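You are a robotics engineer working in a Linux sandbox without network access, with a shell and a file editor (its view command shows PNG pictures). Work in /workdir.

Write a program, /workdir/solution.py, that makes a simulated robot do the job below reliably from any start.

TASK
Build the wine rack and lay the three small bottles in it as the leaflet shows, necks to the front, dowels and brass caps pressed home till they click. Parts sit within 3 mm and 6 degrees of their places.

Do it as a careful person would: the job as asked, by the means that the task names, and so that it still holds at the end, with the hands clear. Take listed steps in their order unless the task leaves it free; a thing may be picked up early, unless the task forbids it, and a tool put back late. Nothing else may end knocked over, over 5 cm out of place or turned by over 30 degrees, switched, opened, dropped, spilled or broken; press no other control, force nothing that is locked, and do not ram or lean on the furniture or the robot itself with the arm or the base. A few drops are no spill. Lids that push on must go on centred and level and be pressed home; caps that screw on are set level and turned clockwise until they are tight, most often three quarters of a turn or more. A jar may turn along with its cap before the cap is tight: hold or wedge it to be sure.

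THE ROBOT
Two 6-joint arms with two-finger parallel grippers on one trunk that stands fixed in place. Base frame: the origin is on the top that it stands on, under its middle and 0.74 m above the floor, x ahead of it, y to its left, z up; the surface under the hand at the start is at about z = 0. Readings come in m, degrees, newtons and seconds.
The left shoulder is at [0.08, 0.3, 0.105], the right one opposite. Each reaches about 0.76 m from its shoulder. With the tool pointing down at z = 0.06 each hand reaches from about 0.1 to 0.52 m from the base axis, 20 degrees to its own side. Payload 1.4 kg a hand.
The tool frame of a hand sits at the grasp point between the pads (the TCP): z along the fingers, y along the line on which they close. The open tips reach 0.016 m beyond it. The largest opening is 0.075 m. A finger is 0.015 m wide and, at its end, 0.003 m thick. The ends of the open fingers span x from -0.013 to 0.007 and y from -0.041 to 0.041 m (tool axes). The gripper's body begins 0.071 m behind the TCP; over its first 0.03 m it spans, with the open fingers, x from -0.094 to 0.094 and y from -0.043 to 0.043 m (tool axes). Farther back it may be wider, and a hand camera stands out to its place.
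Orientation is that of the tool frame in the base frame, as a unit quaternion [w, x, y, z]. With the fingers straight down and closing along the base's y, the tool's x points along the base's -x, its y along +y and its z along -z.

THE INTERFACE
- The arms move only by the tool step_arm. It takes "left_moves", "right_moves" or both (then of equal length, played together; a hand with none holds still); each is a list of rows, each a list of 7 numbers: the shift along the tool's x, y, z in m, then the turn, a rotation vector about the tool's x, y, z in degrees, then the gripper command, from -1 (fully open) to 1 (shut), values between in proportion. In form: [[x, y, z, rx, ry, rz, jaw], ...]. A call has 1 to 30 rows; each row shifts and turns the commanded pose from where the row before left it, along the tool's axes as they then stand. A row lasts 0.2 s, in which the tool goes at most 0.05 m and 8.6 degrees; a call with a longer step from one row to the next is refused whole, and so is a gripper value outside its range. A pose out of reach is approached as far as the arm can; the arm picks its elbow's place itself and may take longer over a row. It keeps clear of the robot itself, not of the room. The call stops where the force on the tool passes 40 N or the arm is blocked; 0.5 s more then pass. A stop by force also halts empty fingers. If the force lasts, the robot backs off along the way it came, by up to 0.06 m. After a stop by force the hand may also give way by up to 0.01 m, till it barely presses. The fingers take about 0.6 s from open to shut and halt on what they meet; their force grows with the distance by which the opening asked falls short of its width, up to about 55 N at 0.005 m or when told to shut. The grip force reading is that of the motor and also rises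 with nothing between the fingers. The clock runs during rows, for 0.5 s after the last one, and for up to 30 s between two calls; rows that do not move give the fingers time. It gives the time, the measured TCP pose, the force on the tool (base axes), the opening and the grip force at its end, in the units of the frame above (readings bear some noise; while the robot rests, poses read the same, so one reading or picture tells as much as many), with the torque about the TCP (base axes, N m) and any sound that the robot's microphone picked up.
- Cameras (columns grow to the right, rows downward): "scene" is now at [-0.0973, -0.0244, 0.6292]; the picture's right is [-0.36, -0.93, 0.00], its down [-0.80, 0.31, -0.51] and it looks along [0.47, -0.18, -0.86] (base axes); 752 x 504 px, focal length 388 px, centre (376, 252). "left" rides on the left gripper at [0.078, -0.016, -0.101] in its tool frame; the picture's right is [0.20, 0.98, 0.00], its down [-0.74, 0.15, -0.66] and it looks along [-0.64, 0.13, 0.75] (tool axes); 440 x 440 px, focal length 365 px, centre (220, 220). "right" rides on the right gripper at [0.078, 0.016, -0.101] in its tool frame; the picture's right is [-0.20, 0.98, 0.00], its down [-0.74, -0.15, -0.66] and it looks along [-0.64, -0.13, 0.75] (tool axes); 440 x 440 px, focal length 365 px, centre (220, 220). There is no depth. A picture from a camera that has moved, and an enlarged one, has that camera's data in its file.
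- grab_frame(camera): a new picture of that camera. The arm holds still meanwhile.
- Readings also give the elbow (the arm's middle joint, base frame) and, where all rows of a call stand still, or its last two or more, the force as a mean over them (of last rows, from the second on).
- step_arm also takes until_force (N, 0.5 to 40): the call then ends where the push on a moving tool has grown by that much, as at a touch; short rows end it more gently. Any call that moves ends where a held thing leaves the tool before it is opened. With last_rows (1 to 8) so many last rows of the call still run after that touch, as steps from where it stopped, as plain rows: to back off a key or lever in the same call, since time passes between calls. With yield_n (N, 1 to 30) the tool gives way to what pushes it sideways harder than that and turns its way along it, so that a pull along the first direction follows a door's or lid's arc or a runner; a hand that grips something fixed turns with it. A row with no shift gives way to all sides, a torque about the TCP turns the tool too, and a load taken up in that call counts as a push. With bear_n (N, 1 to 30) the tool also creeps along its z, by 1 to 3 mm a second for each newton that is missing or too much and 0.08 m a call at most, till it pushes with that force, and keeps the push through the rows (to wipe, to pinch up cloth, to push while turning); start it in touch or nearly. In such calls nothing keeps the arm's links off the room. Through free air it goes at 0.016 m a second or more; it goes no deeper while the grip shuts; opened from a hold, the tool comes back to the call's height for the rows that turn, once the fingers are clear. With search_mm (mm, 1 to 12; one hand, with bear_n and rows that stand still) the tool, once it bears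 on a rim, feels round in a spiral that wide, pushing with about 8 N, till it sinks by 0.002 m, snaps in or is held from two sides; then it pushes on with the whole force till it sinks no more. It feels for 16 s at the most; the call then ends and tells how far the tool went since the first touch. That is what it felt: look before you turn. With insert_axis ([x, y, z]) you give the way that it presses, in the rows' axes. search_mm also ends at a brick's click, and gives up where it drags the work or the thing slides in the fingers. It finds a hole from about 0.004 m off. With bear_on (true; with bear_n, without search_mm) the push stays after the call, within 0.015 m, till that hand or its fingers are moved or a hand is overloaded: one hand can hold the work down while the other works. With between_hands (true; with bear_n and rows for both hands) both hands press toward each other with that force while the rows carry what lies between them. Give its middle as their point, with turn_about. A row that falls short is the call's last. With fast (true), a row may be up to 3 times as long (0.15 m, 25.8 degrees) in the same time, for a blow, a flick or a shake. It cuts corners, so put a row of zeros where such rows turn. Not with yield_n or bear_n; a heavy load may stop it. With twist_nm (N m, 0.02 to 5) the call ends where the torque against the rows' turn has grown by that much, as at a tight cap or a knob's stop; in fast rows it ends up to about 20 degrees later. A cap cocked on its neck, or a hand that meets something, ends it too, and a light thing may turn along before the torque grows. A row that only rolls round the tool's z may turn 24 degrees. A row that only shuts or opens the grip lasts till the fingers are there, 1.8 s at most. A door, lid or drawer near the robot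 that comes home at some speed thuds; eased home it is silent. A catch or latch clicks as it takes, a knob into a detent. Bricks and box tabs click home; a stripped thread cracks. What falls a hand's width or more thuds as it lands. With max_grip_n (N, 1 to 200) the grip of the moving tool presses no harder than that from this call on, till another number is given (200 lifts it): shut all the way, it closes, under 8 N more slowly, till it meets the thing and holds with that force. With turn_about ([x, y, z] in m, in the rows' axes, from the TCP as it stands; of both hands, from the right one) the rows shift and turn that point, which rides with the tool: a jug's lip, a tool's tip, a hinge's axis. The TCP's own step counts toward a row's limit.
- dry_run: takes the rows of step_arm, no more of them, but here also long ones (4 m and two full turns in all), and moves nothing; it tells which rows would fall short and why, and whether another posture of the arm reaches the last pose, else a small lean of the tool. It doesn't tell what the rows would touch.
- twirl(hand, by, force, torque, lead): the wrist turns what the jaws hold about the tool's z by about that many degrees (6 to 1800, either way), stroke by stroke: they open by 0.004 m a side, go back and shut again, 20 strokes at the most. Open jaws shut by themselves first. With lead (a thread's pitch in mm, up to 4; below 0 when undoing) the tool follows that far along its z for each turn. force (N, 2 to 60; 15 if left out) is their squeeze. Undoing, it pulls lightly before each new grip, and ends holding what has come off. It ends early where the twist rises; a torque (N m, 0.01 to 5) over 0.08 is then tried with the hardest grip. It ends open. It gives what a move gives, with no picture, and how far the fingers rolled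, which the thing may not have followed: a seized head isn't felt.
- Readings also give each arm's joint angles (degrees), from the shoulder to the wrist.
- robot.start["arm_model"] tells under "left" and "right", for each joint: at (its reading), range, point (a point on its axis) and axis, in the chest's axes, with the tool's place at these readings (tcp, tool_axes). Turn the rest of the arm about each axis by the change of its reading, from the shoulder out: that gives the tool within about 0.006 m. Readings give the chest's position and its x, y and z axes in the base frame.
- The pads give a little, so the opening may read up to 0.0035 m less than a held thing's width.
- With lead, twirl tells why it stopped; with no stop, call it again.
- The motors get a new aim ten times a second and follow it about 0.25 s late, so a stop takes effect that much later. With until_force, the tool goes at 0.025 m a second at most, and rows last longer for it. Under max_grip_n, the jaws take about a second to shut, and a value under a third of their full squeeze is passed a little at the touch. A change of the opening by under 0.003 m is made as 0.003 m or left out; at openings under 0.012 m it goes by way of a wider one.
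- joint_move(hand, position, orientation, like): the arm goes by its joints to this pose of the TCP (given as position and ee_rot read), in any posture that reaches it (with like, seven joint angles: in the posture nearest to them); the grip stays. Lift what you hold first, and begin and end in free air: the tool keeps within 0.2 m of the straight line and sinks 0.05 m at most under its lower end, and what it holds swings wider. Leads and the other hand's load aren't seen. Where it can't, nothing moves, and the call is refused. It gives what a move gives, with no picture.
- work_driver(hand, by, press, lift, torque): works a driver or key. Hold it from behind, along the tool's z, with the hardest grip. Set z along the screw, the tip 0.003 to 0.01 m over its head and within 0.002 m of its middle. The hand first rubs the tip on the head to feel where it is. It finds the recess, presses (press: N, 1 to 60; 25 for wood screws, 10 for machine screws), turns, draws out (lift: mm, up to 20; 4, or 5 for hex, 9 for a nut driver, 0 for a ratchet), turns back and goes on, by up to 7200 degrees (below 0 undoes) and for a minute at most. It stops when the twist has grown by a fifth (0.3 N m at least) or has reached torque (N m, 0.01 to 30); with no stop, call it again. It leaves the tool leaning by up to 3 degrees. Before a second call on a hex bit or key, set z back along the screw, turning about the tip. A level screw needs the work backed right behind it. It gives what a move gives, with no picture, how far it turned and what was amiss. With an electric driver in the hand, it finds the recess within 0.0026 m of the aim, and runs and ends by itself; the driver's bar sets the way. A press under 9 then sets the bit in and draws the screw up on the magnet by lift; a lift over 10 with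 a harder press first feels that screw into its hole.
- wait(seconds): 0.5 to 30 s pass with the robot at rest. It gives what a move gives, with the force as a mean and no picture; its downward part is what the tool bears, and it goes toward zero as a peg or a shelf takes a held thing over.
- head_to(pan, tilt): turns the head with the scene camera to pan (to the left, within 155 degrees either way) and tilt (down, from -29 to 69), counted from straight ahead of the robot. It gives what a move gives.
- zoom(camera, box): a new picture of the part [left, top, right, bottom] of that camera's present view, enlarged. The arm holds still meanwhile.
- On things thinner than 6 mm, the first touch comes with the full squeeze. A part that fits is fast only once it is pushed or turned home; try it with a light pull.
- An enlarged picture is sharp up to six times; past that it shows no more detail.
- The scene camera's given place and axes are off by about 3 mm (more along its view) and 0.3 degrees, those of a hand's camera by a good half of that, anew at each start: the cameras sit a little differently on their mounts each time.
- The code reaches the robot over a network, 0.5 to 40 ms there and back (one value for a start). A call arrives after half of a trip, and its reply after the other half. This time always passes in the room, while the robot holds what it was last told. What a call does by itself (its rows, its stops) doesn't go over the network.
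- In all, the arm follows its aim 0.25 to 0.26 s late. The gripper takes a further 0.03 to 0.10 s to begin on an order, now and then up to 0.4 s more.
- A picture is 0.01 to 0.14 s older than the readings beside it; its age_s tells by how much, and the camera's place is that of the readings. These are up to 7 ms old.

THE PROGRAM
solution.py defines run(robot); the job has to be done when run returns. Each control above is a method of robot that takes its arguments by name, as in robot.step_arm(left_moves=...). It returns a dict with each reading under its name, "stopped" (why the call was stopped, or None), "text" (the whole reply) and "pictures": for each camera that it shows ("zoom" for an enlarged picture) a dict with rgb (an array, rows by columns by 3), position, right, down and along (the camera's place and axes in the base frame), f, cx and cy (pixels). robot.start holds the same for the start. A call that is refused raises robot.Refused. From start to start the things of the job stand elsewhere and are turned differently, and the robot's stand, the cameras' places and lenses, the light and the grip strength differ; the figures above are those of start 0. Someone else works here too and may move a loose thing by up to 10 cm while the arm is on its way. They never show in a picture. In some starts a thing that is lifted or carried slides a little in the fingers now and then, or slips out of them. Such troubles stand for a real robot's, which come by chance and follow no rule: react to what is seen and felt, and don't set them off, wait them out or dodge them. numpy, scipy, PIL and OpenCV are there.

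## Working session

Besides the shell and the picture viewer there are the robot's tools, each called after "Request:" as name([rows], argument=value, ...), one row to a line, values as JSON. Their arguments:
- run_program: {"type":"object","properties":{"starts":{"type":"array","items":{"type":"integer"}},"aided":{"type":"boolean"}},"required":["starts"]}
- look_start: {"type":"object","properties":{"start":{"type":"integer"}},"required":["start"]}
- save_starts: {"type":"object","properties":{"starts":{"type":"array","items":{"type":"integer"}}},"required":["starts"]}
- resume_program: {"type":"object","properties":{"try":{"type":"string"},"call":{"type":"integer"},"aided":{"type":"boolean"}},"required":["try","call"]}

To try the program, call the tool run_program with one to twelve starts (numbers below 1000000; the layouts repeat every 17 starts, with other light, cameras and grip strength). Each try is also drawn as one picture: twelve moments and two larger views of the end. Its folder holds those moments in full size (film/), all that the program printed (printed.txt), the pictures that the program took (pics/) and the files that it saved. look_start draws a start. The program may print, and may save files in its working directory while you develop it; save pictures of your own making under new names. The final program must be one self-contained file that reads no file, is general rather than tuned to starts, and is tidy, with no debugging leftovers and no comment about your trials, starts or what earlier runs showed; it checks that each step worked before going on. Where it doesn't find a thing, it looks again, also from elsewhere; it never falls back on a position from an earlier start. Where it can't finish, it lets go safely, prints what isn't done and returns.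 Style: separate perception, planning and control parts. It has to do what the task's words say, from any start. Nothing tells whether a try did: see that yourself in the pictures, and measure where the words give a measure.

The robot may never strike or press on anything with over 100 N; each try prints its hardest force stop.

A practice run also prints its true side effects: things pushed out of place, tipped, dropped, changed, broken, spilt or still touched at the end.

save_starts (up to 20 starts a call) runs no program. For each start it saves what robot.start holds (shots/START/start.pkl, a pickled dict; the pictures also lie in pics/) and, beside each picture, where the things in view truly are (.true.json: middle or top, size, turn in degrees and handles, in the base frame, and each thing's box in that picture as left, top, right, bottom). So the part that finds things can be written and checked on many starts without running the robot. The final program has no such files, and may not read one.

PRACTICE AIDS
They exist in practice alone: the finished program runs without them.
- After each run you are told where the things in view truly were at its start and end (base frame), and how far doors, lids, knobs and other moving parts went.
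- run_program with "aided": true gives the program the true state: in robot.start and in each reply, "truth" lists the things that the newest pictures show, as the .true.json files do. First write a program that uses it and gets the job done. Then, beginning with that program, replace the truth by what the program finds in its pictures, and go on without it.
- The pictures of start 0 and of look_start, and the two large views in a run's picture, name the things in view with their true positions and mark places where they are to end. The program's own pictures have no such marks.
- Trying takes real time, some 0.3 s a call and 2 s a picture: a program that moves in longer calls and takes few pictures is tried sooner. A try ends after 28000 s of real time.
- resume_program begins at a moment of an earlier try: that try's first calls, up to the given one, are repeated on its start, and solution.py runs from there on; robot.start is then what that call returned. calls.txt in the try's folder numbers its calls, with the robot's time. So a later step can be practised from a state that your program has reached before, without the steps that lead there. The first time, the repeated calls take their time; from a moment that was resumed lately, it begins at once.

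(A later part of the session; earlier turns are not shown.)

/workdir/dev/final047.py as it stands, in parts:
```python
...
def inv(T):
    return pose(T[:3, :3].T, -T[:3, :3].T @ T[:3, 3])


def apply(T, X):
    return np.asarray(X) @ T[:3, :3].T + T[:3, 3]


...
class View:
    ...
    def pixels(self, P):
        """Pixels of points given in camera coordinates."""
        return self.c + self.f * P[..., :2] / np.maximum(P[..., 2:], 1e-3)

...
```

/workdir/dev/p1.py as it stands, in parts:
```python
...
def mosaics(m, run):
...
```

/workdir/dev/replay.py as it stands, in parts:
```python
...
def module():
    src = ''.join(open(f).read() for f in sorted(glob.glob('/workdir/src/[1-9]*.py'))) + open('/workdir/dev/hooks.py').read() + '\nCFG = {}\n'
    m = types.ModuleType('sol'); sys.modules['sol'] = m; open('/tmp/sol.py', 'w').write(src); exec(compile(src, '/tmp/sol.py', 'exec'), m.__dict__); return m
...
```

Request:
run_program(starts=[683,684,685,686,687,688,689,690,691,692,693,694])

```text
start 683: the program ran to its end; ended at 877 s after 639 calls; force stops 0; side effects: none; picture: runs/047_start683/film.png
truly, at the start (base frame, m): limestone plinth middle [0.311, -0.185, 0.008], turned -177.0 degrees; rack post middle [0.263, 0.218, 0.051], turned -90.0 degrees; rack post middle [0.262, 0.175, 0.051], turned -124.0 degrees; rack post middle [0.263, 0.094, 0.051], turned -90.0 degrees; rack post middle [0.399, -0.053, 0.042], turned -104.0 degrees; two bottle back rail middle [0.318, 0.218, 0.019], turned 93.0 degrees; two bottle neck rail middle [0.361, 0.125, 0.025], turned -90.0 degrees; one bottle back rail middle [0.409, 0.125, 0.019], turned -90.0 degrees; one bottle neck rail middle [0.463, 0.139, 0.025], turned -96.0 degrees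; small merlot bottle middle [0.368, -0.432, 0.043], turned -93.0 degrees; small chardonnay bottle middle [0.373, -0.352, 0.043], turned -93.0 degrees; beech dowel middle [0.212, 0.218, 0.035], turned -90.0 degrees; brass post cap middle [0.222, -0.33, 0.02], turned -93.0 degrees; beech dowel middle [0.212, 0.156, 0.035], turned -90.0 degrees; beech dowel middle [0.212, 0.094, 0.035], turned -90.0 degrees; beech dowel middle [0.212, 0.032, 0.035], turned -90.0 degrees
truly, at the end (base frame, m): limestone plinth middle [0.291, -0.153, 0.008], turned -92.0 degrees; rack post middle [0.227, -0.245, 0.078], turned 177.0 degrees; rack post middle [0.349, -0.25, 0.078], turned 161.0 degrees; rack post middle [0.354, -0.06, 0.078], turned -105.0 degrees; rack post middle [0.235, -0.054, 0.078], turned -74.0 degrees; two bottle back rail middle [0.351, -0.155, 0.026], turned 88.0 degrees; two bottle neck rail middle [0.232, -0.15, 0.032], turned -92.0 degrees; one bottle back rail middle [0.351, -0.156, 0.096], turned -92.0 degrees; one bottle neck rail middle [0.231, -0.15, 0.102], turned -92.0 degrees; small merlot bottle middle [0.29, -0.153, 0.12], turned -93.0 degrees; small rose bottle middle [0.293, -0.116, 0.05], turned -93.0 degrees; small chardonnay bottle middle [0.291, -0.19, 0.05], turned -93.0 degrees; brass post cap middle [0.354, -0.06, 0.117], turned -18.0 degrees; brass post cap middle [0.235, -0.054, 0.117], turned 13.0 degrees; brass post cap middle [0.349, -0.25, 0.117], turned -33.0 degrees; brass post cap middle [0.227, -0.245, 0.117], turned -18.0 degrees
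The rack is built and the three bottles lie in it.

start 684: the program ran to its end; ended at 895 s after 628 calls; force stops 0; side effects: none; picture: runs/047_start684/film.png
truly, at the start (base frame, m): limestone plinth middle [0.296, -0.207, 0.008], turned -86.0 degrees; rack post middle [0.257, 0.147, 0.051], turned -87.0 degrees; rack post middle [0.255, 0.089, 0.051], turned 19.0 degrees; rack post middle [0.176, 0.173, 0.042], turned 20.0 degrees; rack post middle [0.241, -0.09, 0.026], turned 70.0 degrees; two bottle back rail middle [0.313, 0.075, 0.019], turned -90.0 degrees; two bottle neck rail middle [0.361, 0.075, 0.025], turned -90.0 degrees; one bottle back rail middle [0.409, 0.075, 0.019], turned -90.0 degrees; one bottle neck rail middle [0.457, 0.075, 0.025], turned -90.0 degrees; small merlot bottle middle [0.375, -0.471, 0.043], turned -89.0 degrees; small rose bottle middle [0.376, -0.551, 0.043], turned -89.0 degrees; small chardonnay bottle middle [0.373, -0.391, 0.043], turned -89.0 degrees; beech dowel middle [0.212, 0.168, 0.035], turned -90.0 degrees; beech dowel middle [0.212, 0.106, 0.035], turned -90.0 degrees; beech dowel middle [0.212, 0.044, 0.035], turned -90.0 degrees; brass post cap middle [0.223, -0.505, 0.02], turned -89.0 degrees
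truly, at the end (base frame, m): limestone plinth middle [0.297, -0.207, 0.008], turned -86.0 degrees; rack post middle [0.229, -0.117, 0.078], turned -132.0 degrees; rack post middle [0.364, -0.297, 0.078], turned -56.0 degrees; rack post middle [0.244, -0.306, 0.078], turned -85.0 degrees; rack post middle [0.349, -0.108, 0.078], turned -81.0 degrees; two bottle back rail middle [0.356, -0.202, 0.026], turned -86.0 degrees; two bottle neck rail middle [0.237, -0.212, 0.032], turned -86.0 degrees; one bottle back rail middle [0.357, -0.203, 0.096], turned -86.0 degrees; one bottle neck rail middle [0.237, -0.211, 0.102], turned -86.0 degrees; small merlot bottle middle [0.297, -0.207, 0.12], turned -86.0 degrees; small rose bottle middle [0.295, -0.17, 0.05], turned -86.0 degrees; small chardonnay bottle middle [0.301, -0.244, 0.05], turned -86.0 degrees; brass post cap middle [0.349, -0.108, 0.117], turned 165.0 degrees; brass post cap middle [0.364, -0.297, 0.117], turned -44.0 degrees; brass post cap middle [0.23, -0.117, 0.117], turned 16.0 degrees; brass post cap middle [0.244, -0.306, 0.117], turned -75.0 degrees
Trouble: the arm fell short.
The rack is built and the three bottles lie in it.

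start 685: the program ran to its end; ended at 1379 s after 971 calls; force stops 0; side effects: none; picture: runs/047_start685/film.png
truly, at the start (base frame, m): limestone plinth middle [0.246, -0.099, 0.008], turned -89.0 degrees; rack post middle [0.125, 0.199, 0.042], turned 65.0 degrees; rack post middle [0.187, 0.275, 0.051], turned 9.0 degrees; rack post middle [0.213, 0.144, 0.051], turned -90.0 degrees; rack post middle [0.39, -0.002, 0.042], turned -124.0 degrees; two bottle back rail middle [0.263, 0.175, 0.019], turned -90.0 degrees; two bottle neck rail middle [0.311, 0.175, 0.025], turned -90.0 degrees; one bottle back rail middle [0.359, 0.175, 0.019], turned -90.0 degrees; one bottle neck rail middle [0.446, 0.259, 0.022], turned 77.0 degrees; small merlot bottle middle [0.32, -0.375, 0.043], turned -91.0 degrees; small rose bottle middle [0.319, -0.455, 0.043], turned -91.0 degrees; small chardonnay bottle middle [0.321, -0.295, 0.043], turned -91.0 degrees; beech dowel middle [0.13, 0.234, 0.006], turned 179.0 degrees; brass post cap middle [0.169, -0.28, 0.02], turned -91.0 degrees; beech dowel middle [0.162, 0.206, 0.035], turned -90.0 degrees; beech dowel middle [0.162, 0.144, 0.035], turned -90.0 degrees
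truly, at the end (base frame, m): limestone plinth middle [0.246, -0.099, 0.008], turned -89.0 degrees; rack post middle [0.308, -0.193, 0.078], turned 5.0 degrees; rack post middle [0.187, -0.194, 0.078], turned -82.0 degrees; rack post middle [0.183, -0.005, 0.078], turned -90.0 degrees; rack post middle [0.303, -0.003, 0.078], turned -124.0 degrees; two bottle back rail middle [0.306, -0.098, 0.026], turned -89.0 degrees; two bottle neck rail middle [0.185, -0.099, 0.032], turned -89.0 degrees; one bottle back rail middle [0.306, -0.098, 0.096], turned -88.0 degrees; one bottle neck rail middle [0.185, -0.1, 0.102], turned -89.0 degrees; small merlot bottle middle [0.246, -0.099, 0.12], turned -89.0 degrees; small rose bottle middle [0.245, -0.061, 0.05], turned -89.0 degrees; small chardonnay bottle middle [0.247, -0.135, 0.05], turned -89.0 degrees; brass post cap middle [0.303, -0.003, 0.117], turned -17.0 degrees; brass post cap middle [0.183, -0.005, 0.117], turned 104.0 degrees; brass post cap middle [0.308, -0.193, 0.117], turned 30.0 degrees; brass post cap middle [0.187, -0.194, 0.117], turned 74.0 degrees
Trouble: the fingers did not get down to the dowel.
Trouble: the arm fell short.
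The rack is built and the three bottles lie in it.

start 686: the program ran to its end; ended at 899 s after 668 calls; force stops 0; side effects: none; picture: runs/047_start686/film.png
truly, at the start (base frame, m): limestone plinth middle [0.199, -0.111, 0.008], turned 10.0 degrees; rack post middle [0.263, 0.218, 0.051], turned -90.0 degrees; rack post middle [0.257, 0.163, 0.051], turned -67.0 degrees; rack post middle [0.263, 0.094, 0.051], turned -90.0 degrees; rack post middle [0.263, 0.032, 0.051], turned -90.0 degrees; two bottle back rail middle [0.313, 0.125, 0.019], turned -90.0 degrees; two bottle neck rail middle [0.361, 0.125, 0.025], turned -90.0 degrees; one bottle back rail middle [0.409, 0.125, 0.019], turned -90.0 degrees; one bottle neck rail middle [0.457, 0.125, 0.025], turned -90.0 degrees; small merlot bottle middle [0.375, -0.425, 0.043], turned -90.0 degrees; small rose bottle middle [0.375, -0.505, 0.043], turned -90.0 degrees; small chardonnay bottle middle [0.375, -0.345, 0.043], turned -90.0 degrees; beech dowel middle [0.212, 0.218, 0.035], turned -90.0 degrees; brass post cap middle [0.223, -0.332, 0.02], turned -90.0 degrees; beech dowel middle [0.212, 0.156, 0.035], turned -90.0 degrees; beech dowel middle [0.212, 0.094, 0.035], turned -90.0 degrees
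truly, at the end (base frame, m): limestone plinth middle [0.293, -0.15, 0.008], turned 89.0 degrees; rack post middle [0.231, -0.244, 0.078], turned 179.0 degrees; rack post middle [0.353, -0.246, 0.078], turned -141.0 degrees; rack post middle [0.235, -0.054, 0.078], turned -90.0 degrees; rack post middle [0.353, -0.056, 0.078], turned -106.0 degrees; two bottle back rail middle [0.353, -0.151, 0.026], turned -90.0 degrees; two bottle neck rail middle [0.233, -0.149, 0.032], turned -91.0 degrees; one bottle back rail middle [0.353, -0.151, 0.096], turned -90.0 degrees; one bottle neck rail middle [0.234, -0.149, 0.102], turned -91.0 degrees; small merlot bottle middle [0.294, -0.15, 0.12], turned -91.0 degrees; small rose bottle middle [0.293, -0.113, 0.05], turned -91.0 degrees; small chardonnay bottle middle [0.293, -0.187, 0.05], turned -91.0 degrees; brass post cap middle [0.353, -0.056, 0.117], turned -2.0 degrees; brass post cap middle [0.235, -0.054, 0.117], turned 31.0 degrees; brass post cap middle [0.353, -0.246, 0.117], turned 42.0 degrees; brass post cap middle [0.231, -0.244, 0.117], turned 45.0 degrees
Trouble: the cap is not where it was.
The rack is built and the three bottles lie in it.

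start 687: the program ran to its end; ended at 884 s after 638 calls; force stops 0; side effects: none; picture: runs/047_start687/film.png
truly, at the start (base frame, m): limestone plinth middle [0.307, -0.161, 0.008], turned -91.0 degrees; rack post middle [0.263, 0.218, 0.051], turned -90.0 degrees; rack post middle [0.263, 0.156, 0.051], turned -90.0 degrees; rack post middle [0.175, 0.163, 0.042], turned 69.0 degrees; rack post middle [0.257, -0.04, 0.027], turned -179.0 degrees; two bottle back rail middle [0.313, 0.125, 0.019], turned -90.0 degrees; two bottle neck rail middle [0.361, 0.125, 0.025], turned -90.0 degrees; one bottle back rail middle [0.409, 0.125, 0.019], turned -90.0 degrees; one bottle neck rail middle [0.465, 0.188, 0.025], turned 87.0 degrees; small merlot bottle middle [0.375, -0.425, 0.043], turned -90.0 degrees; small chardonnay bottle middle [0.375, -0.345, 0.043], turned -90.0 degrees; beech dowel middle [0.212, 0.218, 0.035], turned -90.0 degrees; brass post cap middle [0.223, -0.332, 0.02], turned -90.0 degrees; beech dowel middle [0.212, 0.156, 0.035], turned -90.0 degrees; beech dowel middle [0.158, 0.099, 0.006], turned 2.0 degrees; beech dowel middle [0.212, 0.032, 0.035], turned -90.0 degrees
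truly, at the end (base frame, m): limestone plinth middle [0.307, -0.16, 0.008], turned -91.0 degrees; rack post middle [0.246, -0.254, 0.078], turned 179.0 degrees; rack post middle [0.365, -0.257, 0.078], turned 178.0 degrees; rack post middle [0.249, -0.064, 0.078], turned 38.0 degrees; rack post middle [0.369, -0.067, 0.078], turned 23.0 degrees; two bottle back rail middle [0.367, -0.162, 0.026], turned -91.0 degrees; two bottle neck rail middle [0.247, -0.159, 0.032], turned -91.0 degrees; one bottle back rail middle [0.367, -0.162, 0.096], turned -91.0 degrees; one bottle neck rail middle [0.247, -0.159, 0.102], turned 89.0 degrees; small merlot bottle middle [0.305, -0.16, 0.12], turned -91.0 degrees; small rose bottle middle [0.31, -0.124, 0.05], turned -92.0 degrees; small chardonnay bottle middle [0.308, -0.198, 0.05], turned -91.0 degrees; brass post cap middle [0.369, -0.067, 0.117], turned -15.0 degrees; brass post cap middle [0.365, -0.257, 0.117], turned -30.0 degrees; brass post cap middle [0.249, -0.064, 0.117], turned -1.0 degrees; brass post cap middle [0.246, -0.254, 0.117], turned -164.0 degrees
The rack is built and the three bottles lie in it.

start 688: the program ran to its end; ended at 1049 s after 751 calls; force stops 0; side effects: none; picture: runs/047_start688/film.png
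truly, at the start (base frame, m): limestone plinth middle [0.228, -0.125, 0.008], turned -174.0 degrees; rack post middle [0.264, 0.217, 0.051], turned -92.0 degrees; rack post middle [0.262, 0.155, 0.051], turned -92.0 degrees; rack post middle [0.248, 0.084, 0.051], turned -89.0 degrees; rack post middle [0.25, 0.004, 0.051], turned 80.0 degrees; two bottle back rail middle [0.31, 0.122, 0.019], turned -92.0 degrees; two bottle neck rail middle [0.358, 0.12, 0.025], turned -92.0 degrees; one bottle back rail middle [0.406, 0.118, 0.019], turned -92.0 degrees; one bottle neck rail middle [0.454, 0.116, 0.025], turned -92.0 degrees; small merlot bottle middle [0.367, -0.413, 0.043], turned -86.0 degrees; small chardonnay bottle middle [0.362, -0.334, 0.043], turned -86.0 degrees; beech dowel middle [0.213, 0.219, 0.035], turned -92.0 degrees; brass post cap middle [0.21, -0.33, 0.02], turned -86.0 degrees; beech dowel middle [0.211, 0.157, 0.035], turned -92.0 degrees; beech dowel middle [0.208, 0.095, 0.035], turned -92.0 degrees; beech dowel middle [0.235, 0.04, 0.015], turned -46.0 degrees
truly, at the end (base frame, m): limestone plinth middle [0.29, -0.148, 0.008], turned -89.0 degrees; rack post middle [0.352, -0.243, 0.078], turned -167.0 degrees; rack post middle [0.229, -0.053, 0.078], turned -108.0 degrees; rack post middle [0.231, -0.243, 0.078], turned -121.0 degrees; rack post middle [0.347, -0.052, 0.078], turned 66.0 degrees; two bottle back rail middle [0.35, -0.148, 0.026], turned -89.0 degrees; two bottle neck rail middle [0.23, -0.148, 0.032], turned -89.0 degrees; one bottle back rail middle [0.35, -0.148, 0.096], turned -88.0 degrees; one bottle neck rail middle [0.23, -0.148, 0.102], turned -89.0 degrees; small merlot bottle middle [0.29, -0.148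, 0.12], turned -90.0 degrees; small rose bottle middle [0.288, -0.111, 0.05], turned -90.0 degrees; small chardonnay bottle middle [0.29, -0.185, 0.05], turned -90.0 degrees; brass post cap middle [0.347, -0.052, 0.117], turned 3.0 degrees; brass post cap middle [0.229, -0.053, 0.117], turned 34.0 degrees; brass post cap middle [0.352, -0.243, 0.117], turned 50.0 degrees; brass post cap middle [0.231, -0.243, 0.117], turned -42.0 degrees
The rack is built and the three bottles lie in it.

start 689: the program ran to its end; ended at 948 s after 736 calls; force stops 0; side effects: none; picture: runs/047_start689/film.png
truly, at the start (base frame, m): limestone plinth middle [0.261, -0.209, 0.008], turned 13.0 degrees; rack post middle [0.258, 0.169, 0.051], turned -88.0 degrees; rack post middle [0.26, 0.107, 0.051], turned -88.0 degrees; rack post middle [0.253, 0.052, 0.051], turned 87.0 degrees; rack post middle [0.248, -0.004, 0.051], turned 106.0 degrees; two bottle back rail middle [0.311, 0.078, 0.019], turned -88.0 degrees; two bottle neck rail middle [0.359, 0.079, 0.025], turned -88.0 degrees; one bottle back rail middle [0.407, 0.08, 0.019], turned -88.0 degrees; one bottle neck rail middle [0.467, 0.142, 0.025], turned -98.0 degrees; small merlot bottle middle [0.369, -0.476, 0.043], turned -90.0 degrees; small rose bottle middle [0.369, -0.556, 0.043], turned -90.0 degrees; small chardonnay bottle middle [0.37, -0.396, 0.043], turned -90.0 degrees; beech dowel middle [0.207, 0.168, 0.035], turned -88.0 degrees; beech dowel middle [0.209, 0.106, 0.035], turned -88.0 degrees; beech dowel middle [0.211, 0.044, 0.035], turned -88.0 degrees; brass post cap middle [0.218, -0.507, 0.02], turned -90.0 degrees
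truly, at the end (base frame, m): limestone plinth middle [0.293, -0.198, 0.008], turned 91.0 degrees; rack post middle [0.234, -0.293, 0.078], turned -179.0 degrees; rack post middle [0.232, -0.103, 0.078], turned -104.0 degrees; rack post middle [0.355, -0.292, 0.078], turned 27.0 degrees; rack post middle [0.352, -0.102, 0.078], turned 76.0 degrees; two bottle back rail middle [0.353, -0.197, 0.026], turned -90.0 degrees; two bottle neck rail middle [0.233, -0.198, 0.032], turned -89.0 degrees; one bottle back rail middle [0.353, -0.196, 0.096], turned -89.0 degrees; one bottle neck rail middle [0.234, -0.198, 0.102], turned -89.0 degrees; small merlot bottle middle [0.294, -0.197, 0.12], turned -89.0 degrees; small rose bottle middle [0.294, -0.16, 0.05], turned -90.0 degrees; small chardonnay bottle middle [0.294, -0.234, 0.05], turned -90.0 degrees; brass post cap middle [0.352, -0.102, 0.117], turned 28.0 degrees; brass post cap middle [0.355, -0.292, 0.117], turned -44.0 degrees; brass post cap middle [0.232, -0.103, 0.117], turned 0.0 degrees; brass post cap middle [0.234, -0.293, 0.117], turned -32.0 degrees
Trouble: the low back rail does not go in.
The rack is built and the three bottles lie in it.

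start 690: the program ran to its end; ended at 917 s after 671 calls; force stops 0; side effects: none; picture: runs/047_start690/film.png
truly, at the start (base frame, m): limestone plinth middle [0.253, -0.139, 0.008], turned 97.0 degrees; rack post middle [0.263, 0.218, 0.051], turned -90.0 degrees; rack post middle [0.165, 0.103, 0.042], turned 75.0 degrees; rack post middle [0.263, 0.094, 0.051], turned -90.0 degrees; rack post middle [0.406, -0.05, 0.042], turned 145.0 degrees; two bottle back rail middle [0.313, 0.125, 0.019], turned -90.0 degrees; two bottle neck rail middle [0.361, 0.125, 0.025], turned -90.0 degrees; one bottle back rail middle [0.409, 0.125, 0.019], turned -90.0 degrees; one bottle neck rail middle [0.457, 0.125, 0.025], turned -90.0 degrees; small merlot bottle middle [0.362, -0.422, 0.043], turned -88.0 degrees; small chardonnay bottle middle [0.36, -0.342, 0.043], turned -88.0 degrees; beech dowel middle [0.212, 0.218, 0.035], turned -90.0 degrees; brass post cap middle [0.207, -0.333, 0.02], turned -88.0 degrees; beech dowel middle [0.212, 0.156, 0.035], turned -90.0 degrees; beech dowel middle [0.212, 0.094, 0.035], turned -90.0 degrees; beech dowel middle [0.192, 0.021, 0.015], turned -178.0 degrees
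truly, at the end (base frame, m): limestone plinth middle [0.287, -0.143, 0.008], turned 85.0 degrees; rack post middle [0.218, -0.232, 0.078], turned -180.0 degrees; rack post middle [0.339, -0.243, 0.078], turned 45.0 degrees; rack post middle [0.235, -0.043, 0.078], turned -90.0 degrees; rack post middle [0.355, -0.054, 0.078], turned 159.0 degrees; two bottle back rail middle [0.346, -0.149, 0.026], turned -95.0 degrees; two bottle neck rail middle [0.227, -0.138, 0.032], turned -95.0 degrees; one bottle back rail middle [0.347, -0.148, 0.096], turned -95.0 degrees; one bottle neck rail middle [0.226, -0.137, 0.102], turned -95.0 degrees; small merlot bottle middle [0.288, -0.143, 0.12], turned -95.0 degrees; small rose bottle middle [0.291, -0.107, 0.05], turned -95.0 degrees; small chardonnay bottle middle [0.284, -0.18, 0.05], turned -95.0 degrees; brass post cap middle [0.355, -0.054, 0.117], turned 2.0 degrees; brass post cap middle [0.235, -0.043, 0.117], turned 145.0 degrees; brass post cap middle [0.339, -0.243, 0.117], turned -28.0 degrees; brass post cap middle [0.218, -0.232, 0.117], turned 14.0 degrees
The rack is built and the three bottles lie in it.

start 691: the program ran to its end; ended at 884 s after 639 calls; force stops 0; side effects: none; picture: runs/047_start691/film.png
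truly, at the start (base frame, m): limestone plinth middle [0.292, -0.16, 0.008], turned -168.0 degrees; rack post middle [0.176, 0.172, 0.042], turned 124.0 degrees; rack post middle [0.254, 0.136, 0.051], turned 95.0 degrees; rack post middle [0.269, 0.084, 0.051], turned 115.0 degrees; rack post middle [0.241, -0.057, 0.017], turned 0.0 degrees; two bottle back rail middle [0.313, 0.125, 0.019], turned -90.0 degrees; two bottle neck rail middle [0.361, 0.125, 0.025], turned -90.0 degrees; one bottle back rail middle [0.41, 0.07, 0.019], turned -90.0 degrees; one bottle neck rail middle [0.457, 0.125, 0.025], turned -90.0 degrees; small merlot bottle middle [0.375, -0.425, 0.043], turned -90.0 degrees; small rose bottle middle [0.375, -0.505, 0.043], turned -90.0 degrees; small chardonnay bottle middle [0.375, -0.345, 0.043], turned -90.0 degrees; beech dowel middle [0.212, 0.218, 0.035], turned -90.0 degrees; brass post cap middle [0.223, -0.332, 0.02], turned -90.0 degrees; beech dowel middle [0.212, 0.156, 0.035], turned -90.0 degrees; beech dowel middle [0.212, 0.094, 0.035], turned -90.0 degrees
truly, at the end (base frame, m): limestone plinth middle [0.295, -0.151, 0.008], turned -90.0 degrees; rack post middle [0.235, -0.246, 0.078], turned 47.0 degrees; rack post middle [0.236, -0.057, 0.078], turned 80.0 degrees; rack post middle [0.357, -0.246, 0.078], turned 40.0 degrees; rack post middle [0.354, -0.056, 0.078], turned 45.0 degrees; two bottle back rail middle [0.356, -0.151, 0.026], turned -90.0 degrees; two bottle neck rail middle [0.235, -0.151, 0.032], turned -90.0 degrees; one bottle back rail middle [0.356, -0.151, 0.096], turned -89.0 degrees; one bottle neck rail middle [0.235, -0.152, 0.102], turned -90.0 degrees; small merlot bottle middle [0.295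, -0.152, 0.12], turned -90.0 degrees; small rose bottle middle [0.296, -0.114, 0.05], turned -90.0 degrees; small chardonnay bottle middle [0.296, -0.188, 0.05], turned -90.0 degrees; brass post cap middle [0.354, -0.056, 0.117], turned -11.0 degrees; brass post cap middle [0.357, -0.246, 0.117], turned -97.0 degrees; brass post cap middle [0.236, -0.057, 0.117], turned 0.0 degrees; brass post cap middle [0.235, -0.246, 0.117], turned 150.0 degrees
The rack is built and the three bottles lie in it.

start 692: the program ran to its end; ended at 924 s after 681 calls; force stops 0; side effects: none; picture: runs/047_start692/film.png
truly, at the start (base frame, m): limestone plinth middle [0.279, -0.15, 0.008], turned -27.0 degrees; rack post middle [0.213, 0.218, 0.051], turned -90.0 degrees; rack post middle [0.195, 0.139, 0.051], turned -104.0 degrees; rack post middle [0.213, 0.094, 0.051], turned -90.0 degrees; rack post middle [0.213, 0.032, 0.051], turned -90.0 degrees; two bottle back rail middle [0.263, 0.125, 0.019], turned -90.0 degrees; two bottle neck rail middle [0.311, 0.125, 0.025], turned -90.0 degrees; one bottle back rail middle [0.359, 0.125, 0.019], turned -90.0 degrees; one bottle neck rail middle [0.409, 0.188, 0.025], turned 92.0 degrees; small merlot bottle middle [0.307, -0.421, 0.043], turned -88.0 degrees; small rose bottle middle [0.31, -0.501, 0.043], turned -88.0 degrees; small chardonnay bottle middle [0.305, -0.341, 0.043], turned -88.0 degrees; beech dowel middle [0.162, 0.218, 0.035], turned -90.0 degrees; beech dowel middle [0.09, 0.148, 0.006], turned 168.0 degrees; beech dowel middle [0.162, 0.094, 0.035], turned -90.0 degrees; brass post cap middle [0.137, -0.446, 0.02], turned 133.0 degrees
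truly, at the end (base frame, m): limestone plinth middle [0.236, -0.148, 0.008], turned 89.0 degrees; rack post middle [0.174, -0.243, 0.078], turned 179.0 degrees; rack post middle [0.294, -0.244, 0.078], turned -179.0 degrees; rack post middle [0.178, -0.053, 0.078], turned -120.0 degrees; rack post middle [0.296, -0.054, 0.078], turned -106.0 degrees; two bottle back rail middle [0.295, -0.149, 0.026], turned -91.0 degrees; two bottle neck rail middle [0.176, -0.148, 0.032], turned -91.0 degrees; one bottle back rail middle [0.295, -0.149, 0.096], turned -91.0 degrees; one bottle neck rail middle [0.176, -0.147, 0.102], turned 89.0 degrees; small merlot bottle middle [0.236, -0.148, 0.12], turned -91.0 degrees; small rose bottle middle [0.237, -0.112, 0.05], turned -91.0 degrees; small chardonnay bottle middle [0.236, -0.186, 0.05], turned -91.0 degrees; brass post cap middle [0.296, -0.054, 0.117], turned 2.0 degrees; brass post cap middle [0.178, -0.053, 0.117], turned -23.0 degrees; brass post cap middle [0.294, -0.244, 0.117], turned -106.0 degrees; brass post cap middle [0.174, -0.243, 0.117], turned -13.0 degrees
The rack is built and the three bottles lie in it.

start 693: the program ran to its end; ended at 939 s after 673 calls; force stops 0; side effects: none; picture: runs/047_start693/film.png
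truly, at the start (base frame, m): limestone plinth middle [0.295, -0.149, 0.008], turned 163.0 degrees; rack post middle [0.263, 0.218, 0.051], turned -90.0 degrees; rack post middle [0.263, 0.156, 0.051], turned -90.0 degrees; rack post middle [0.25, 0.098, 0.051], turned 153.0 degrees; rack post middle [0.255, 0.002, 0.051], turned 43.0 degrees; two bottle back rail middle [0.313, 0.125, 0.019], turned -90.0 degrees; two bottle neck rail middle [0.361, 0.125, 0.025], turned -90.0 degrees; one bottle back rail middle [0.409, 0.125, 0.019], turned -90.0 degrees; one bottle neck rail middle [0.457, 0.125, 0.025], turned -90.0 degrees; small merlot bottle middle [0.375, -0.425, 0.043], turned -90.0 degrees; small rose bottle middle [0.375, -0.505, 0.043], turned -90.0 degrees; small chardonnay bottle middle [0.375, -0.345, 0.043], turned -90.0 degrees; beech dowel middle [0.232, 0.232, 0.015], turned 5.0 degrees; brass post cap middle [0.204, -0.336, 0.02], turned -71.0 degrees; beech dowel middle [0.212, 0.156, 0.035], turned -90.0 degrees; beech dowel middle [0.212, 0.094, 0.035], turned -90.0 degrees
truly, at the end (base frame, m): limestone plinth middle [0.294, -0.15, 0.008], turned -92.0 degrees; rack post middle [0.231, -0.243, 0.078], turned 166.0 degrees; rack post middle [0.353, -0.246, 0.078], turned -166.0 degrees; rack post middle [0.236, -0.053, 0.078], turned 154.0 degrees; rack post middle [0.356, -0.056, 0.078], turned 28.0 degrees; two bottle back rail middle [0.354, -0.151, 0.026], turned -91.0 degrees; two bottle neck rail middle [0.234, -0.148, 0.032], turned -92.0 degrees; one bottle back rail middle [0.354, -0.151, 0.096], turned -91.0 degrees; one bottle neck rail middle [0.234, -0.148, 0.102], turned -92.0 degrees; small merlot bottle middle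 [0.293, -0.15, 0.12], turned -92.0 degrees; small rose bottle middle [0.295, -0.113, 0.05], turned -92.0 degrees; small chardonnay bottle middle [0.294, -0.187, 0.05], turned -92.0 degrees; brass post cap middle [0.356, -0.056, 0.117], turned 35.0 degrees; brass post cap middle [0.236, -0.053, 0.117], turned 30.0 degrees; brass post cap middle [0.353, -0.246, 0.117], turned -30.0 degrees; brass post cap middle [0.231, -0.243, 0.117], turned 31.0 degrees
The rack is built and the three bottles lie in it.

start 694: the program ran to its end; ended at 968 s after 718 calls; force stops 0; side effects: none; picture: runs/047_start694/film.png
truly, at the start (base frame, m): limestone plinth middle [0.212, -0.144, 0.008], turned 7.0 degrees; rack post middle [0.263, 0.218, 0.051], turned -90.0 degrees; rack post middle [0.261, 0.18, 0.051], turned -98.0 degrees; rack post middle [0.263, 0.094, 0.051], turned -90.0 degrees; rack post middle [0.193, -0.051, 0.019], turned -173.0 degrees; two bottle back rail middle [0.313, 0.125, 0.019], turned -90.0 degrees; two bottle neck rail middle [0.361, 0.125, 0.025], turned -90.0 degrees; one bottle back rail middle [0.409, 0.125, 0.019], turned -90.0 degrees; one bottle neck rail middle [0.457, 0.125, 0.025], turned -90.0 degrees; small merlot bottle middle [0.375, -0.425, 0.043], turned -90.0 degrees; small chardonnay bottle middle [0.375, -0.345, 0.043], turned -90.0 degrees; beech dowel middle [0.212, 0.218, 0.035], turned -90.0 degrees; brass post cap middle [0.223, -0.332, 0.02], turned -90.0 degrees; beech dowel middle [0.18, 0.14, 0.006], turned 176.0 degrees; beech dowel middle [0.212, 0.094, 0.035], turned -90.0 degrees; beech dowel middle [0.212, 0.032, 0.035], turned -90.0 degrees
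truly, at the end (base frame, m): limestone plinth middle [0.296, -0.15, 0.008], turned 90.0 degrees; rack post middle [0.236, -0.245, 0.078], turned -166.0 degrees; rack post middle [0.357, -0.246, 0.078], turned -172.0 degrees; rack post middle [0.236, -0.055, 0.078], turned -105.0 degrees; rack post middle [0.355, -0.055, 0.078], turned 44.0 degrees; two bottle back rail middle [0.356, -0.15, 0.026], turned -90.0 degrees; two bottle neck rail middle [0.236, -0.15, 0.032], turned -90.0 degrees; one bottle back rail middle [0.356, -0.151, 0.096], turned -90.0 degrees; one bottle neck rail middle [0.236, -0.15, 0.102], turned -90.0 degrees; small merlot bottle middle [0.296, -0.15, 0.12], turned -91.0 degrees; small rose bottle middle [0.296, -0.113, 0.05], turned -90.0 degrees; small chardonnay bottle middle [0.295, -0.187, 0.05], turned -90.0 degrees; brass post cap middle [0.355, -0.055, 0.117], turned 0.0 degrees; brass post cap middle [0.236, -0.055, 0.117], turned 30.0 degrees; brass post cap middle [0.357, -0.246, 0.117], turned -29.0 degrees; brass post cap middle [0.236, -0.245, 0.117], turned -45.0 degrees
The rack is built and the three bottles lie in it.
```

```bash
cd /workdir && cut -c1-220 dev/m42.py | tail -30; ls runs/047_start687 runs/047_start687/film
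```

```text
import numpy as np
# start: plinth(x,y,a), posts x4, rails (2back, 2neck, 1back, 1neck), merlot, rose, chard, caps x4   (mm, deg)
D = {
648: ((294,-148,-91), [(232,-242),(352,-244),(354,-54),(235,-52)], [(353,-149,-91),(233,-147,-91),(353,-149,-91),(234,-146,-91)], [(295,-148,-91),(293,-111,-91),(292,-185,-91)]),
649: ((292,-152,-92), [(228,-244),(350,-250),(355,-59),(236,-54)], [(352,-155,88),(233,-149,-92),(352,-154,-92),(232,-149,-92)], [(293,-152,-93),(293,-115,-92),(291,-189,-92)]),
650: ((297,-207,-86), [(229,-117),(364,-297),(243,-306),(349,-108)], [(356,-203,-86),(236,-212,-86),(356,-202,-85),(236,-211,-86)], [(296,-207,-86),(295,-170,-86),(300,-244,-86)]),
651: ((246,-99,-89), [(306,-192),(186,-195),(182,-4),(303,-3)], [(305,-97,-89),(185,-100,-89),(305,-97,-89),(184,-99,-89)], [(247,-98,-89),(246,-62,-89),(246,-136,-89)]),
652: ((295,-149,90), [(234,-244),(234,-54),(355,-245),(353,-54)], [(355,-149,-90),(235,-150,-90),(354,-149,-89),(234,-149,-90)], [(296,-149,-90),(294,-112,-90),(296,-186,-90)]),
653: ((307,-160,-91), [(245,-254),(365,-257),(249,-64),(370,-67)], [(367,-162,-92),(247,-159,-91),(367,-162,-92),(247,-160,89)], [(306,-161,-91),(307,-124,-91),(306,-198,-91)]),
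654: ((290,-148,-90), [(230,-243),(351,-242),(349,-52),(231,-53)], [(350,-148,-90),(231,-149,-90),(350,-148,-89),(230,-148,-90)], [(289,-148,-90),(291,-111,-90),(292,-185,-90)]),
655: ((292,-199,90), [(231,-294),(231,-103),(353,-294),(352,-104)], [(352,-199,-90),(231,-199,-90),(352,-199,-90),(231,-199,-90)], [(292,-199,-90),(292,-162,-90),(293,-236,-90)]),
656: ((287,-145,85), [(219,-234),(338,-246),(236,-45),(355,-57)], [(346,-151,-95),(227,-140,-95),(347,-151,-95),(227,-140,-95)], [(286,-145,-96),(290,-109,-96),(283,-182,-96)]),
657: ((296,-151,-90), [(235,-246),(356,-247),(236,-56),(357,-56)], [(356,-151,-90),(236,-151,-90),(356,-151,-90),(235,-150,-90)], [(296,-151,-90),(297,-114,-90),(295,-188,-90)]),
658: ((236,-149,89), [(174,-242),(295,-245),(179,-52),(297,-55)], [(296,-149,-91),(176,-148,-91),(296,-150,-91),(177,-148,89)], [(237,-149,-91),(237,-112,-91),(237,-186,-91)]),
659: ((294,-149,-91), [(232,-243),(353,-245),(235,-53),(354,-55)], [(354,-150,-91),(234,-148,-91),(354,-151,-90),(234,-148,-91)], [(294,-149,-91),(295,-112,-91),(293,-186,-91)]),
}
for s,(p,posts,rails,bs) in D.items():
    a=(p[2]+180)%180-180 if p[2]>0 else p[2]
    r=np.radians(a); u=np.array([np.cos(r),np.sin(r)]); v=np.array([-u[1],u[0]]); c=np.array(p[:2])
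    loc=lambda q: np.array([(np.array(q[:2])-c)@u,(np.array(q[:2])-c)@v])
    ep=[np.linalg.norm(abs(loc(q))-(95,60)) for q in posts]
    er=[np.linalg.norm(loc(q)-(0,y)) for q,y in zip(rails,(60,-60,60,-60))]
    eb=[np.linalg.norm(loc(q)-(x,0)) for q,x in zip(bs,(0,-37,37))]
    ang=[abs((q[2]-a+90)%180-90) for q in rails+bs]
    print(s,'posts/caps %.1f rails %.1f bottles %.1f angle %d'%(max(ep),max(er),max(eb),max(ang)), np.round(eb,1))
runs/047_start687:
calls.txt
film
film.png
pics
printed.txt
solution.py

runs/047_start687/film:
00_0s.png
01_60s.png
02_82s.png
03_119s.png
04_168s.png
05_236s.png
06_294s.png
07_406s.png
08_556s.png
09_721s.png
10_800s.png
11_884s.png
```

```bash
cd /workdir && cat > dev/m47.py <<'E'
import numpy as np
D = {
683: ((291,-153,-92), [(227,-245),(349,-250),(354,-60),(235,-54)], [(351,-155,88),(232,-150,-92),(351,-156,-92),(231,-150,-92)], [(290,-153,-93),(293,-116,-93),(291,-190,-93)]),
684: ((297,-207,-86), [(229,-117),(364,-297),(244,-306),(349,-108)], [(356,-202,-86),(237,-212,-86),(357,-203,-86),(237,-211,-86)], [(297,-207,-86),(295,-170,-86),(301,-244,-86)]),
685: ((246,-99,-89), [(308,-193),(187,-194),(183,-5),(303,-3)], [(306,-98,-89),(185,-99,-89),(306,-98,-88),(185,-100,-89)], [(246,-99,-89),(245,-61,-89),(247,-135,-89)]),
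686: ((293,-150,89), [(231,-244),(353,-246),(235,-54),(353,-56)], [(353,-151,-90),(233,-149,-91),(353,-151,-90),(234,-149,-91)], [(294,-150,-91),(293,-113,-91),(293,-187,-91)]),
687: ((307,-160,-91), [(246,-254),(365,-257),(249,-64),(369,-67)], [(367,-162,-91),(247,-159,-91),(367,-162,-91),(247,-159,89)], [(305,-160,-91),(310,-124,-92),(308,-198,-91)]),
688: ((290,-148,-89), [(352,-243),(229,-53),(231,-243),(347,-52)], [(350,-148,-89),(230,-148,-89),(350,-148,-88),(230,-148,-89)], [(290,-148,-90),(288,-111,-90),(290,-185,-90)]),
689: ((293,-198,91), [(234,-293),(232,-103),(355,-292),(352,-102)], [(353,-197,-90),(233,-198,-89),(353,-196,-89),(234,-198,-89)], [(294,-197,-89),(294,-160,-90),(294,-234,-90)]),
690: ((287,-143,85), [(218,-232),(339,-243),(235,-43),(355,-54)], [(346,-149,-95),(227,-138,-95),(347,-148,-95),(226,-137,-95)], [(288,-143,-95),(291,-107,-95),(284,-180,-95)]),
691: ((295,-151,-90), [(235,-246),(236,-57),(357,-246),(354,-56)], [(356,-151,-90),(235,-151,-90),(356,-151,-89),(235,-152,-90)], [(295,-152,-90),(296,-114,-90),(296,-188,-90)]),
692: ((236,-148,89), [(174,-243),(294,-244),(178,-53),(296,-54)], [(295,-149,-91),(176,-148,-91),(295,-149,-91),(176,-147,89)], [(236,-148,-91),(237,-112,-91),(236,-186,-91)]),
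693: ((294,-150,-92), [(231,-243),(353,-246),(236,-53),(356,-56)], [(354,-151,-91),(234,-148,-92),(354,-151,-91),(234,-148,-92)], [(293,-150,-92),(295,-113,-92),(294,-187,-92)]),
694: ((296,-150,90), [(236,-245),(357,-246),(236,-55),(355,-55)], [(356,-150,-90),(236,-150,-90),(356,-151,-90),(236,-150,-90)], [(296,-150,-91),(296,-113,-90),(295,-187,-90)]),
}
E
sed -n '/^for s,/,$p' dev/m42.py >> dev/m47.py; python dev/m47.py; python - <<'E'
import cv2,glob,numpy as np
ims=[]
for s in range(683,695):
    a=cv2.imread(f'/workdir/runs/047_start{s}/film.png'); 
    if s==683: print(a.shape)
    ims.append(a)
cv2.imwrite('/workdir/pics/a.png',ims[4])
E
```

```text
683 posts/caps 2.1 rails 1.3 bottles 1.3 angle 1 [1.  0.7 1.3]
684 posts/caps 1.6 rails 1.2 bottles 1.4 angle 0 [0.  0.6 1.4]
685 posts/caps 1.4 rails 1.5 bottles 1.1 angle 1 [0.  1.1 1.1]
686 posts/caps 1.7 rails 1.0 bottles 1.0 angle 1 [1.  0.6 0.6]
687 posts/caps 1.0 rails 1.0 bottles 2.6 angle 1 [2.  2.6 1.9]
688 posts/caps 1.3 rails 1.0 bottles 1.4 angle 1 [0.  1.4 0.6]
689 posts/caps 1.2 rails 1.4 bottles 1.9 angle 1 [1.4 1.9 1.1]
690 posts/caps 1.0 rails 1.5 bottles 1.2 angle 0 [1.  1.2 0.3]
691 posts/caps 2.0 rails 1.0 bottles 1.0 angle 1 [1. 1. 1.]
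692 posts/caps 1.6 rails 1.0 bottles 1.2 angle 0 [0.  1.1 1.2]
693 posts/caps 2.6 rails 1.1 bottles 1.3 angle 1 [1.  0.3 1.3]
694 posts/caps 1.4 rails 1.0 bottles 1.0 angle 1 [0. 0. 1.]
(1000, 1280, 3)
```

View /workdir/runs/047_start687/film.png

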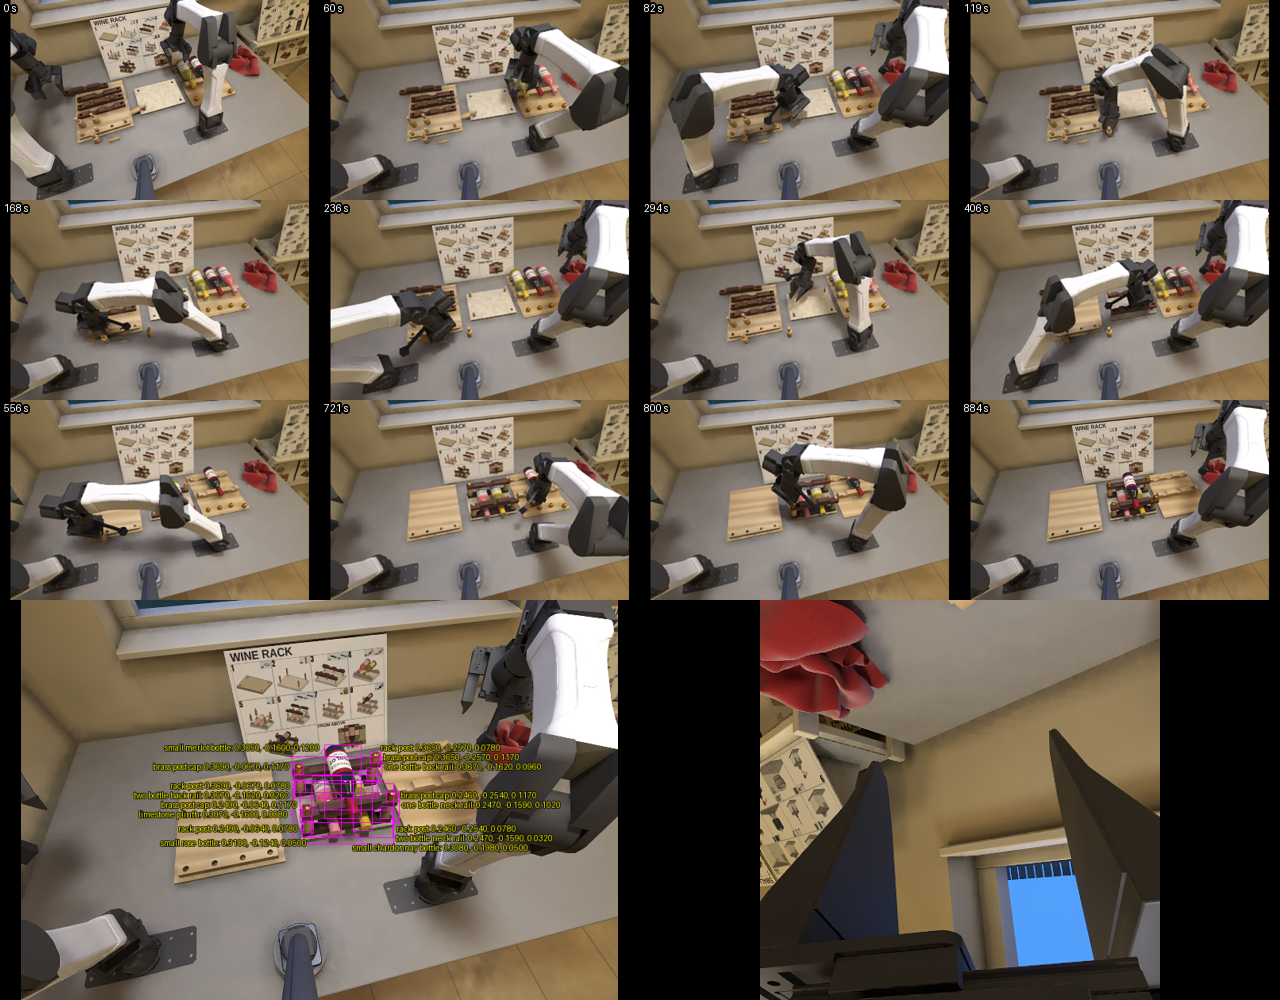

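```bash
cd /workdir/dev && cat > e47.py <<'E'
import sys,cv2,numpy as np,p1
from replay import module
m=module();tiles=[]
for s in map(int,sys.argv[2:]):
    v=list(p1.mosaics(m,f'{sys.argv[1]}_start{s}'))[-1][1]()
    c=v.pixels(m.apply(m.inv(v.T),[(0.28,-0.155,0.06)]))[0].astype(int)
    a=v.rgb[max(c[1]-270,0):c[1]+270,c[0]-330:c[0]+330][...,::-1]
    a=cv2.resize(a,(480,392),interpolation=cv2.INTER_AREA);cv2.putText(a,str(s),(6,24),0,.8,(0,0,255),2);tiles.append(a)
cv2.imwrite('/workdir/pics/m.png',np.vstack([np.hstack(tiles[i:i+4]) for i in range(0,len(tiles),4)]))
E
python e47.py 047 $(seq 683 694); cd ..; for s in $(seq 683 694); do echo $s $(grep -ci 'click' runs/047_start$s/calls.txt) $(grep -ci 'thud' runs/047_start$s/calls.txt); done | tr '\n' ';'; head -5 runs/047_start683/calls.txt
```

```text
683 0 0;684 0 0;685 0 0;686 0 0;687 0 0;688 0 0;689 0 0;690 0 0;691 0 0;692 0 0;693 0 0;694 0 0;1 1.5 s head_to
2 2.3 s joint_move
3 4.7 s step_arm
4 5.5 s joint_move
5 8.1 s step_arm
```

View /workdir/pics/m.png

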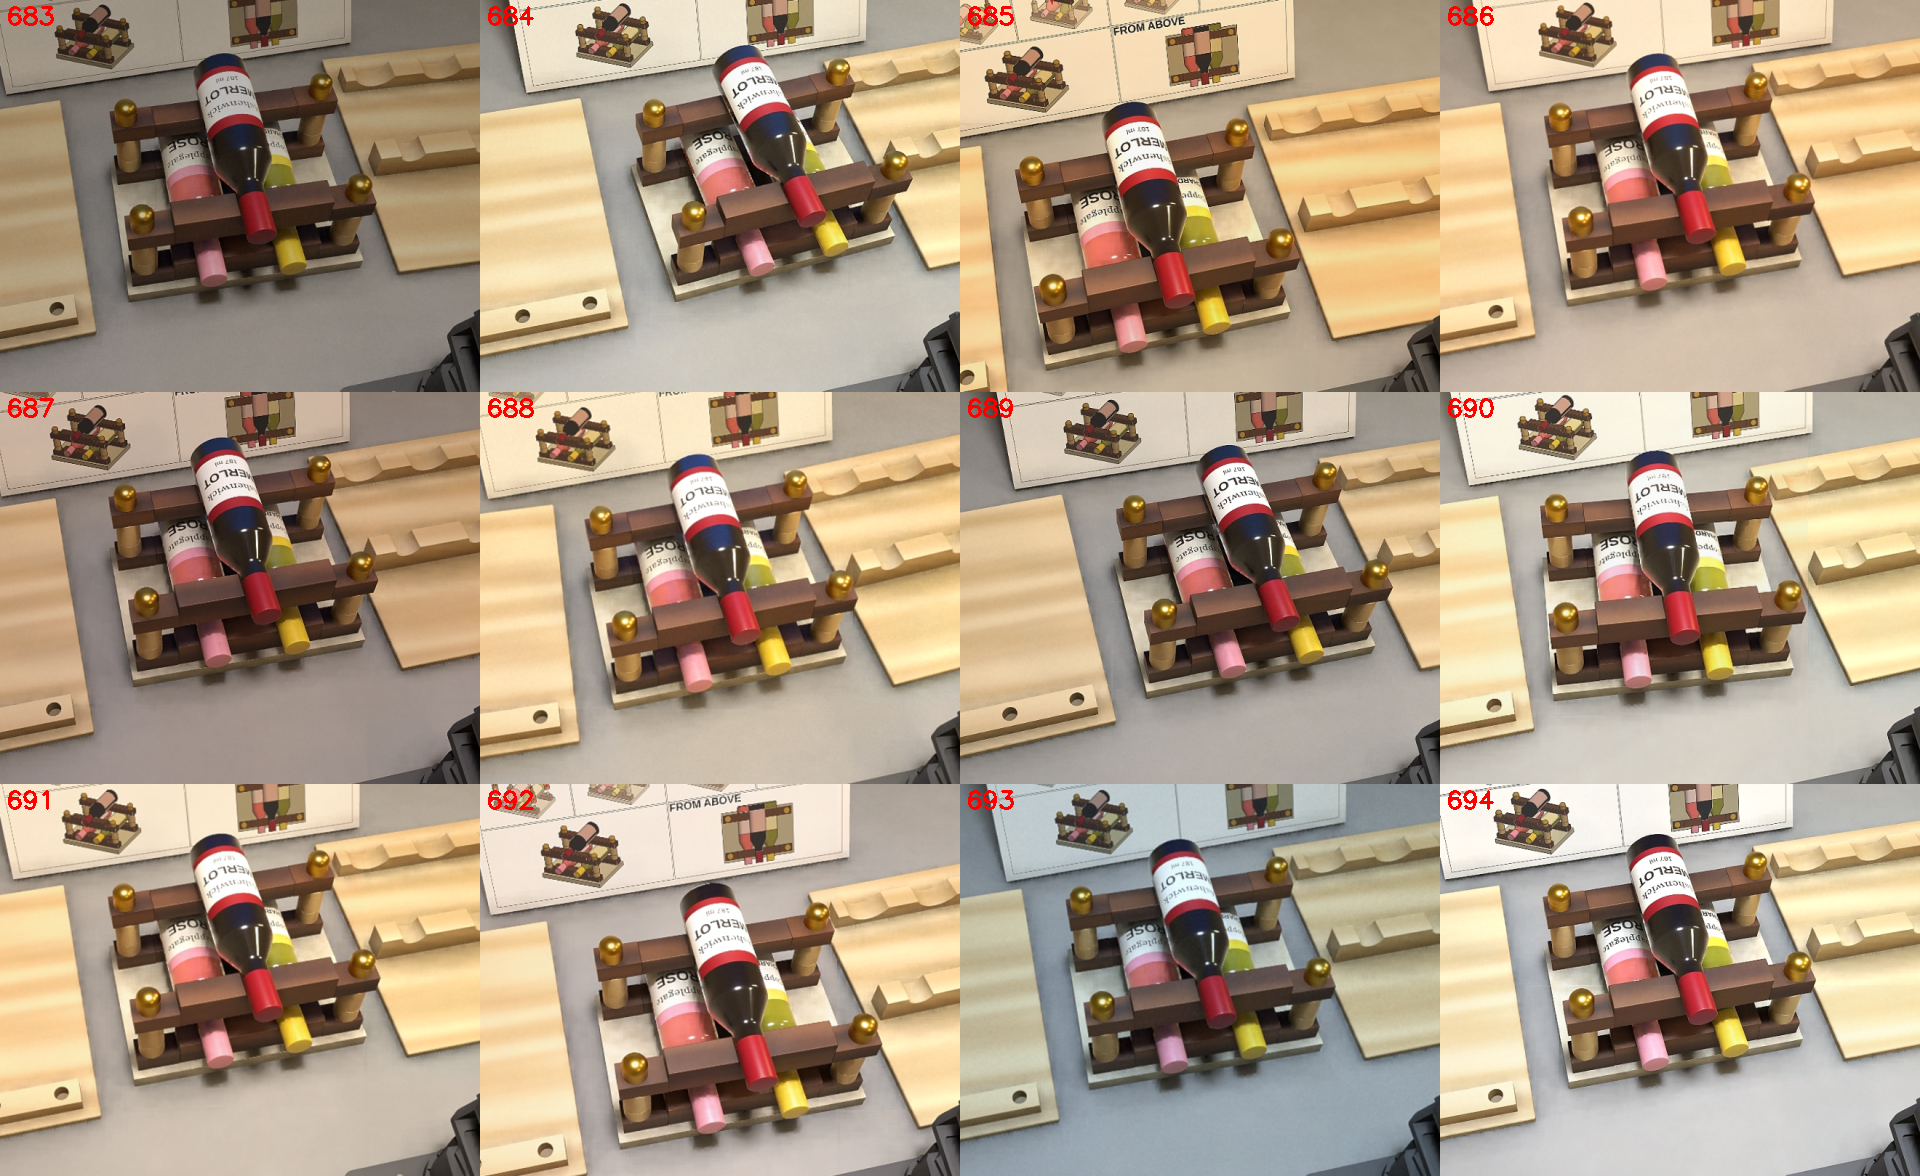

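```bash
cd /workdir && cmp solution.py dev/final047.py && echo same
```

```text
same
```

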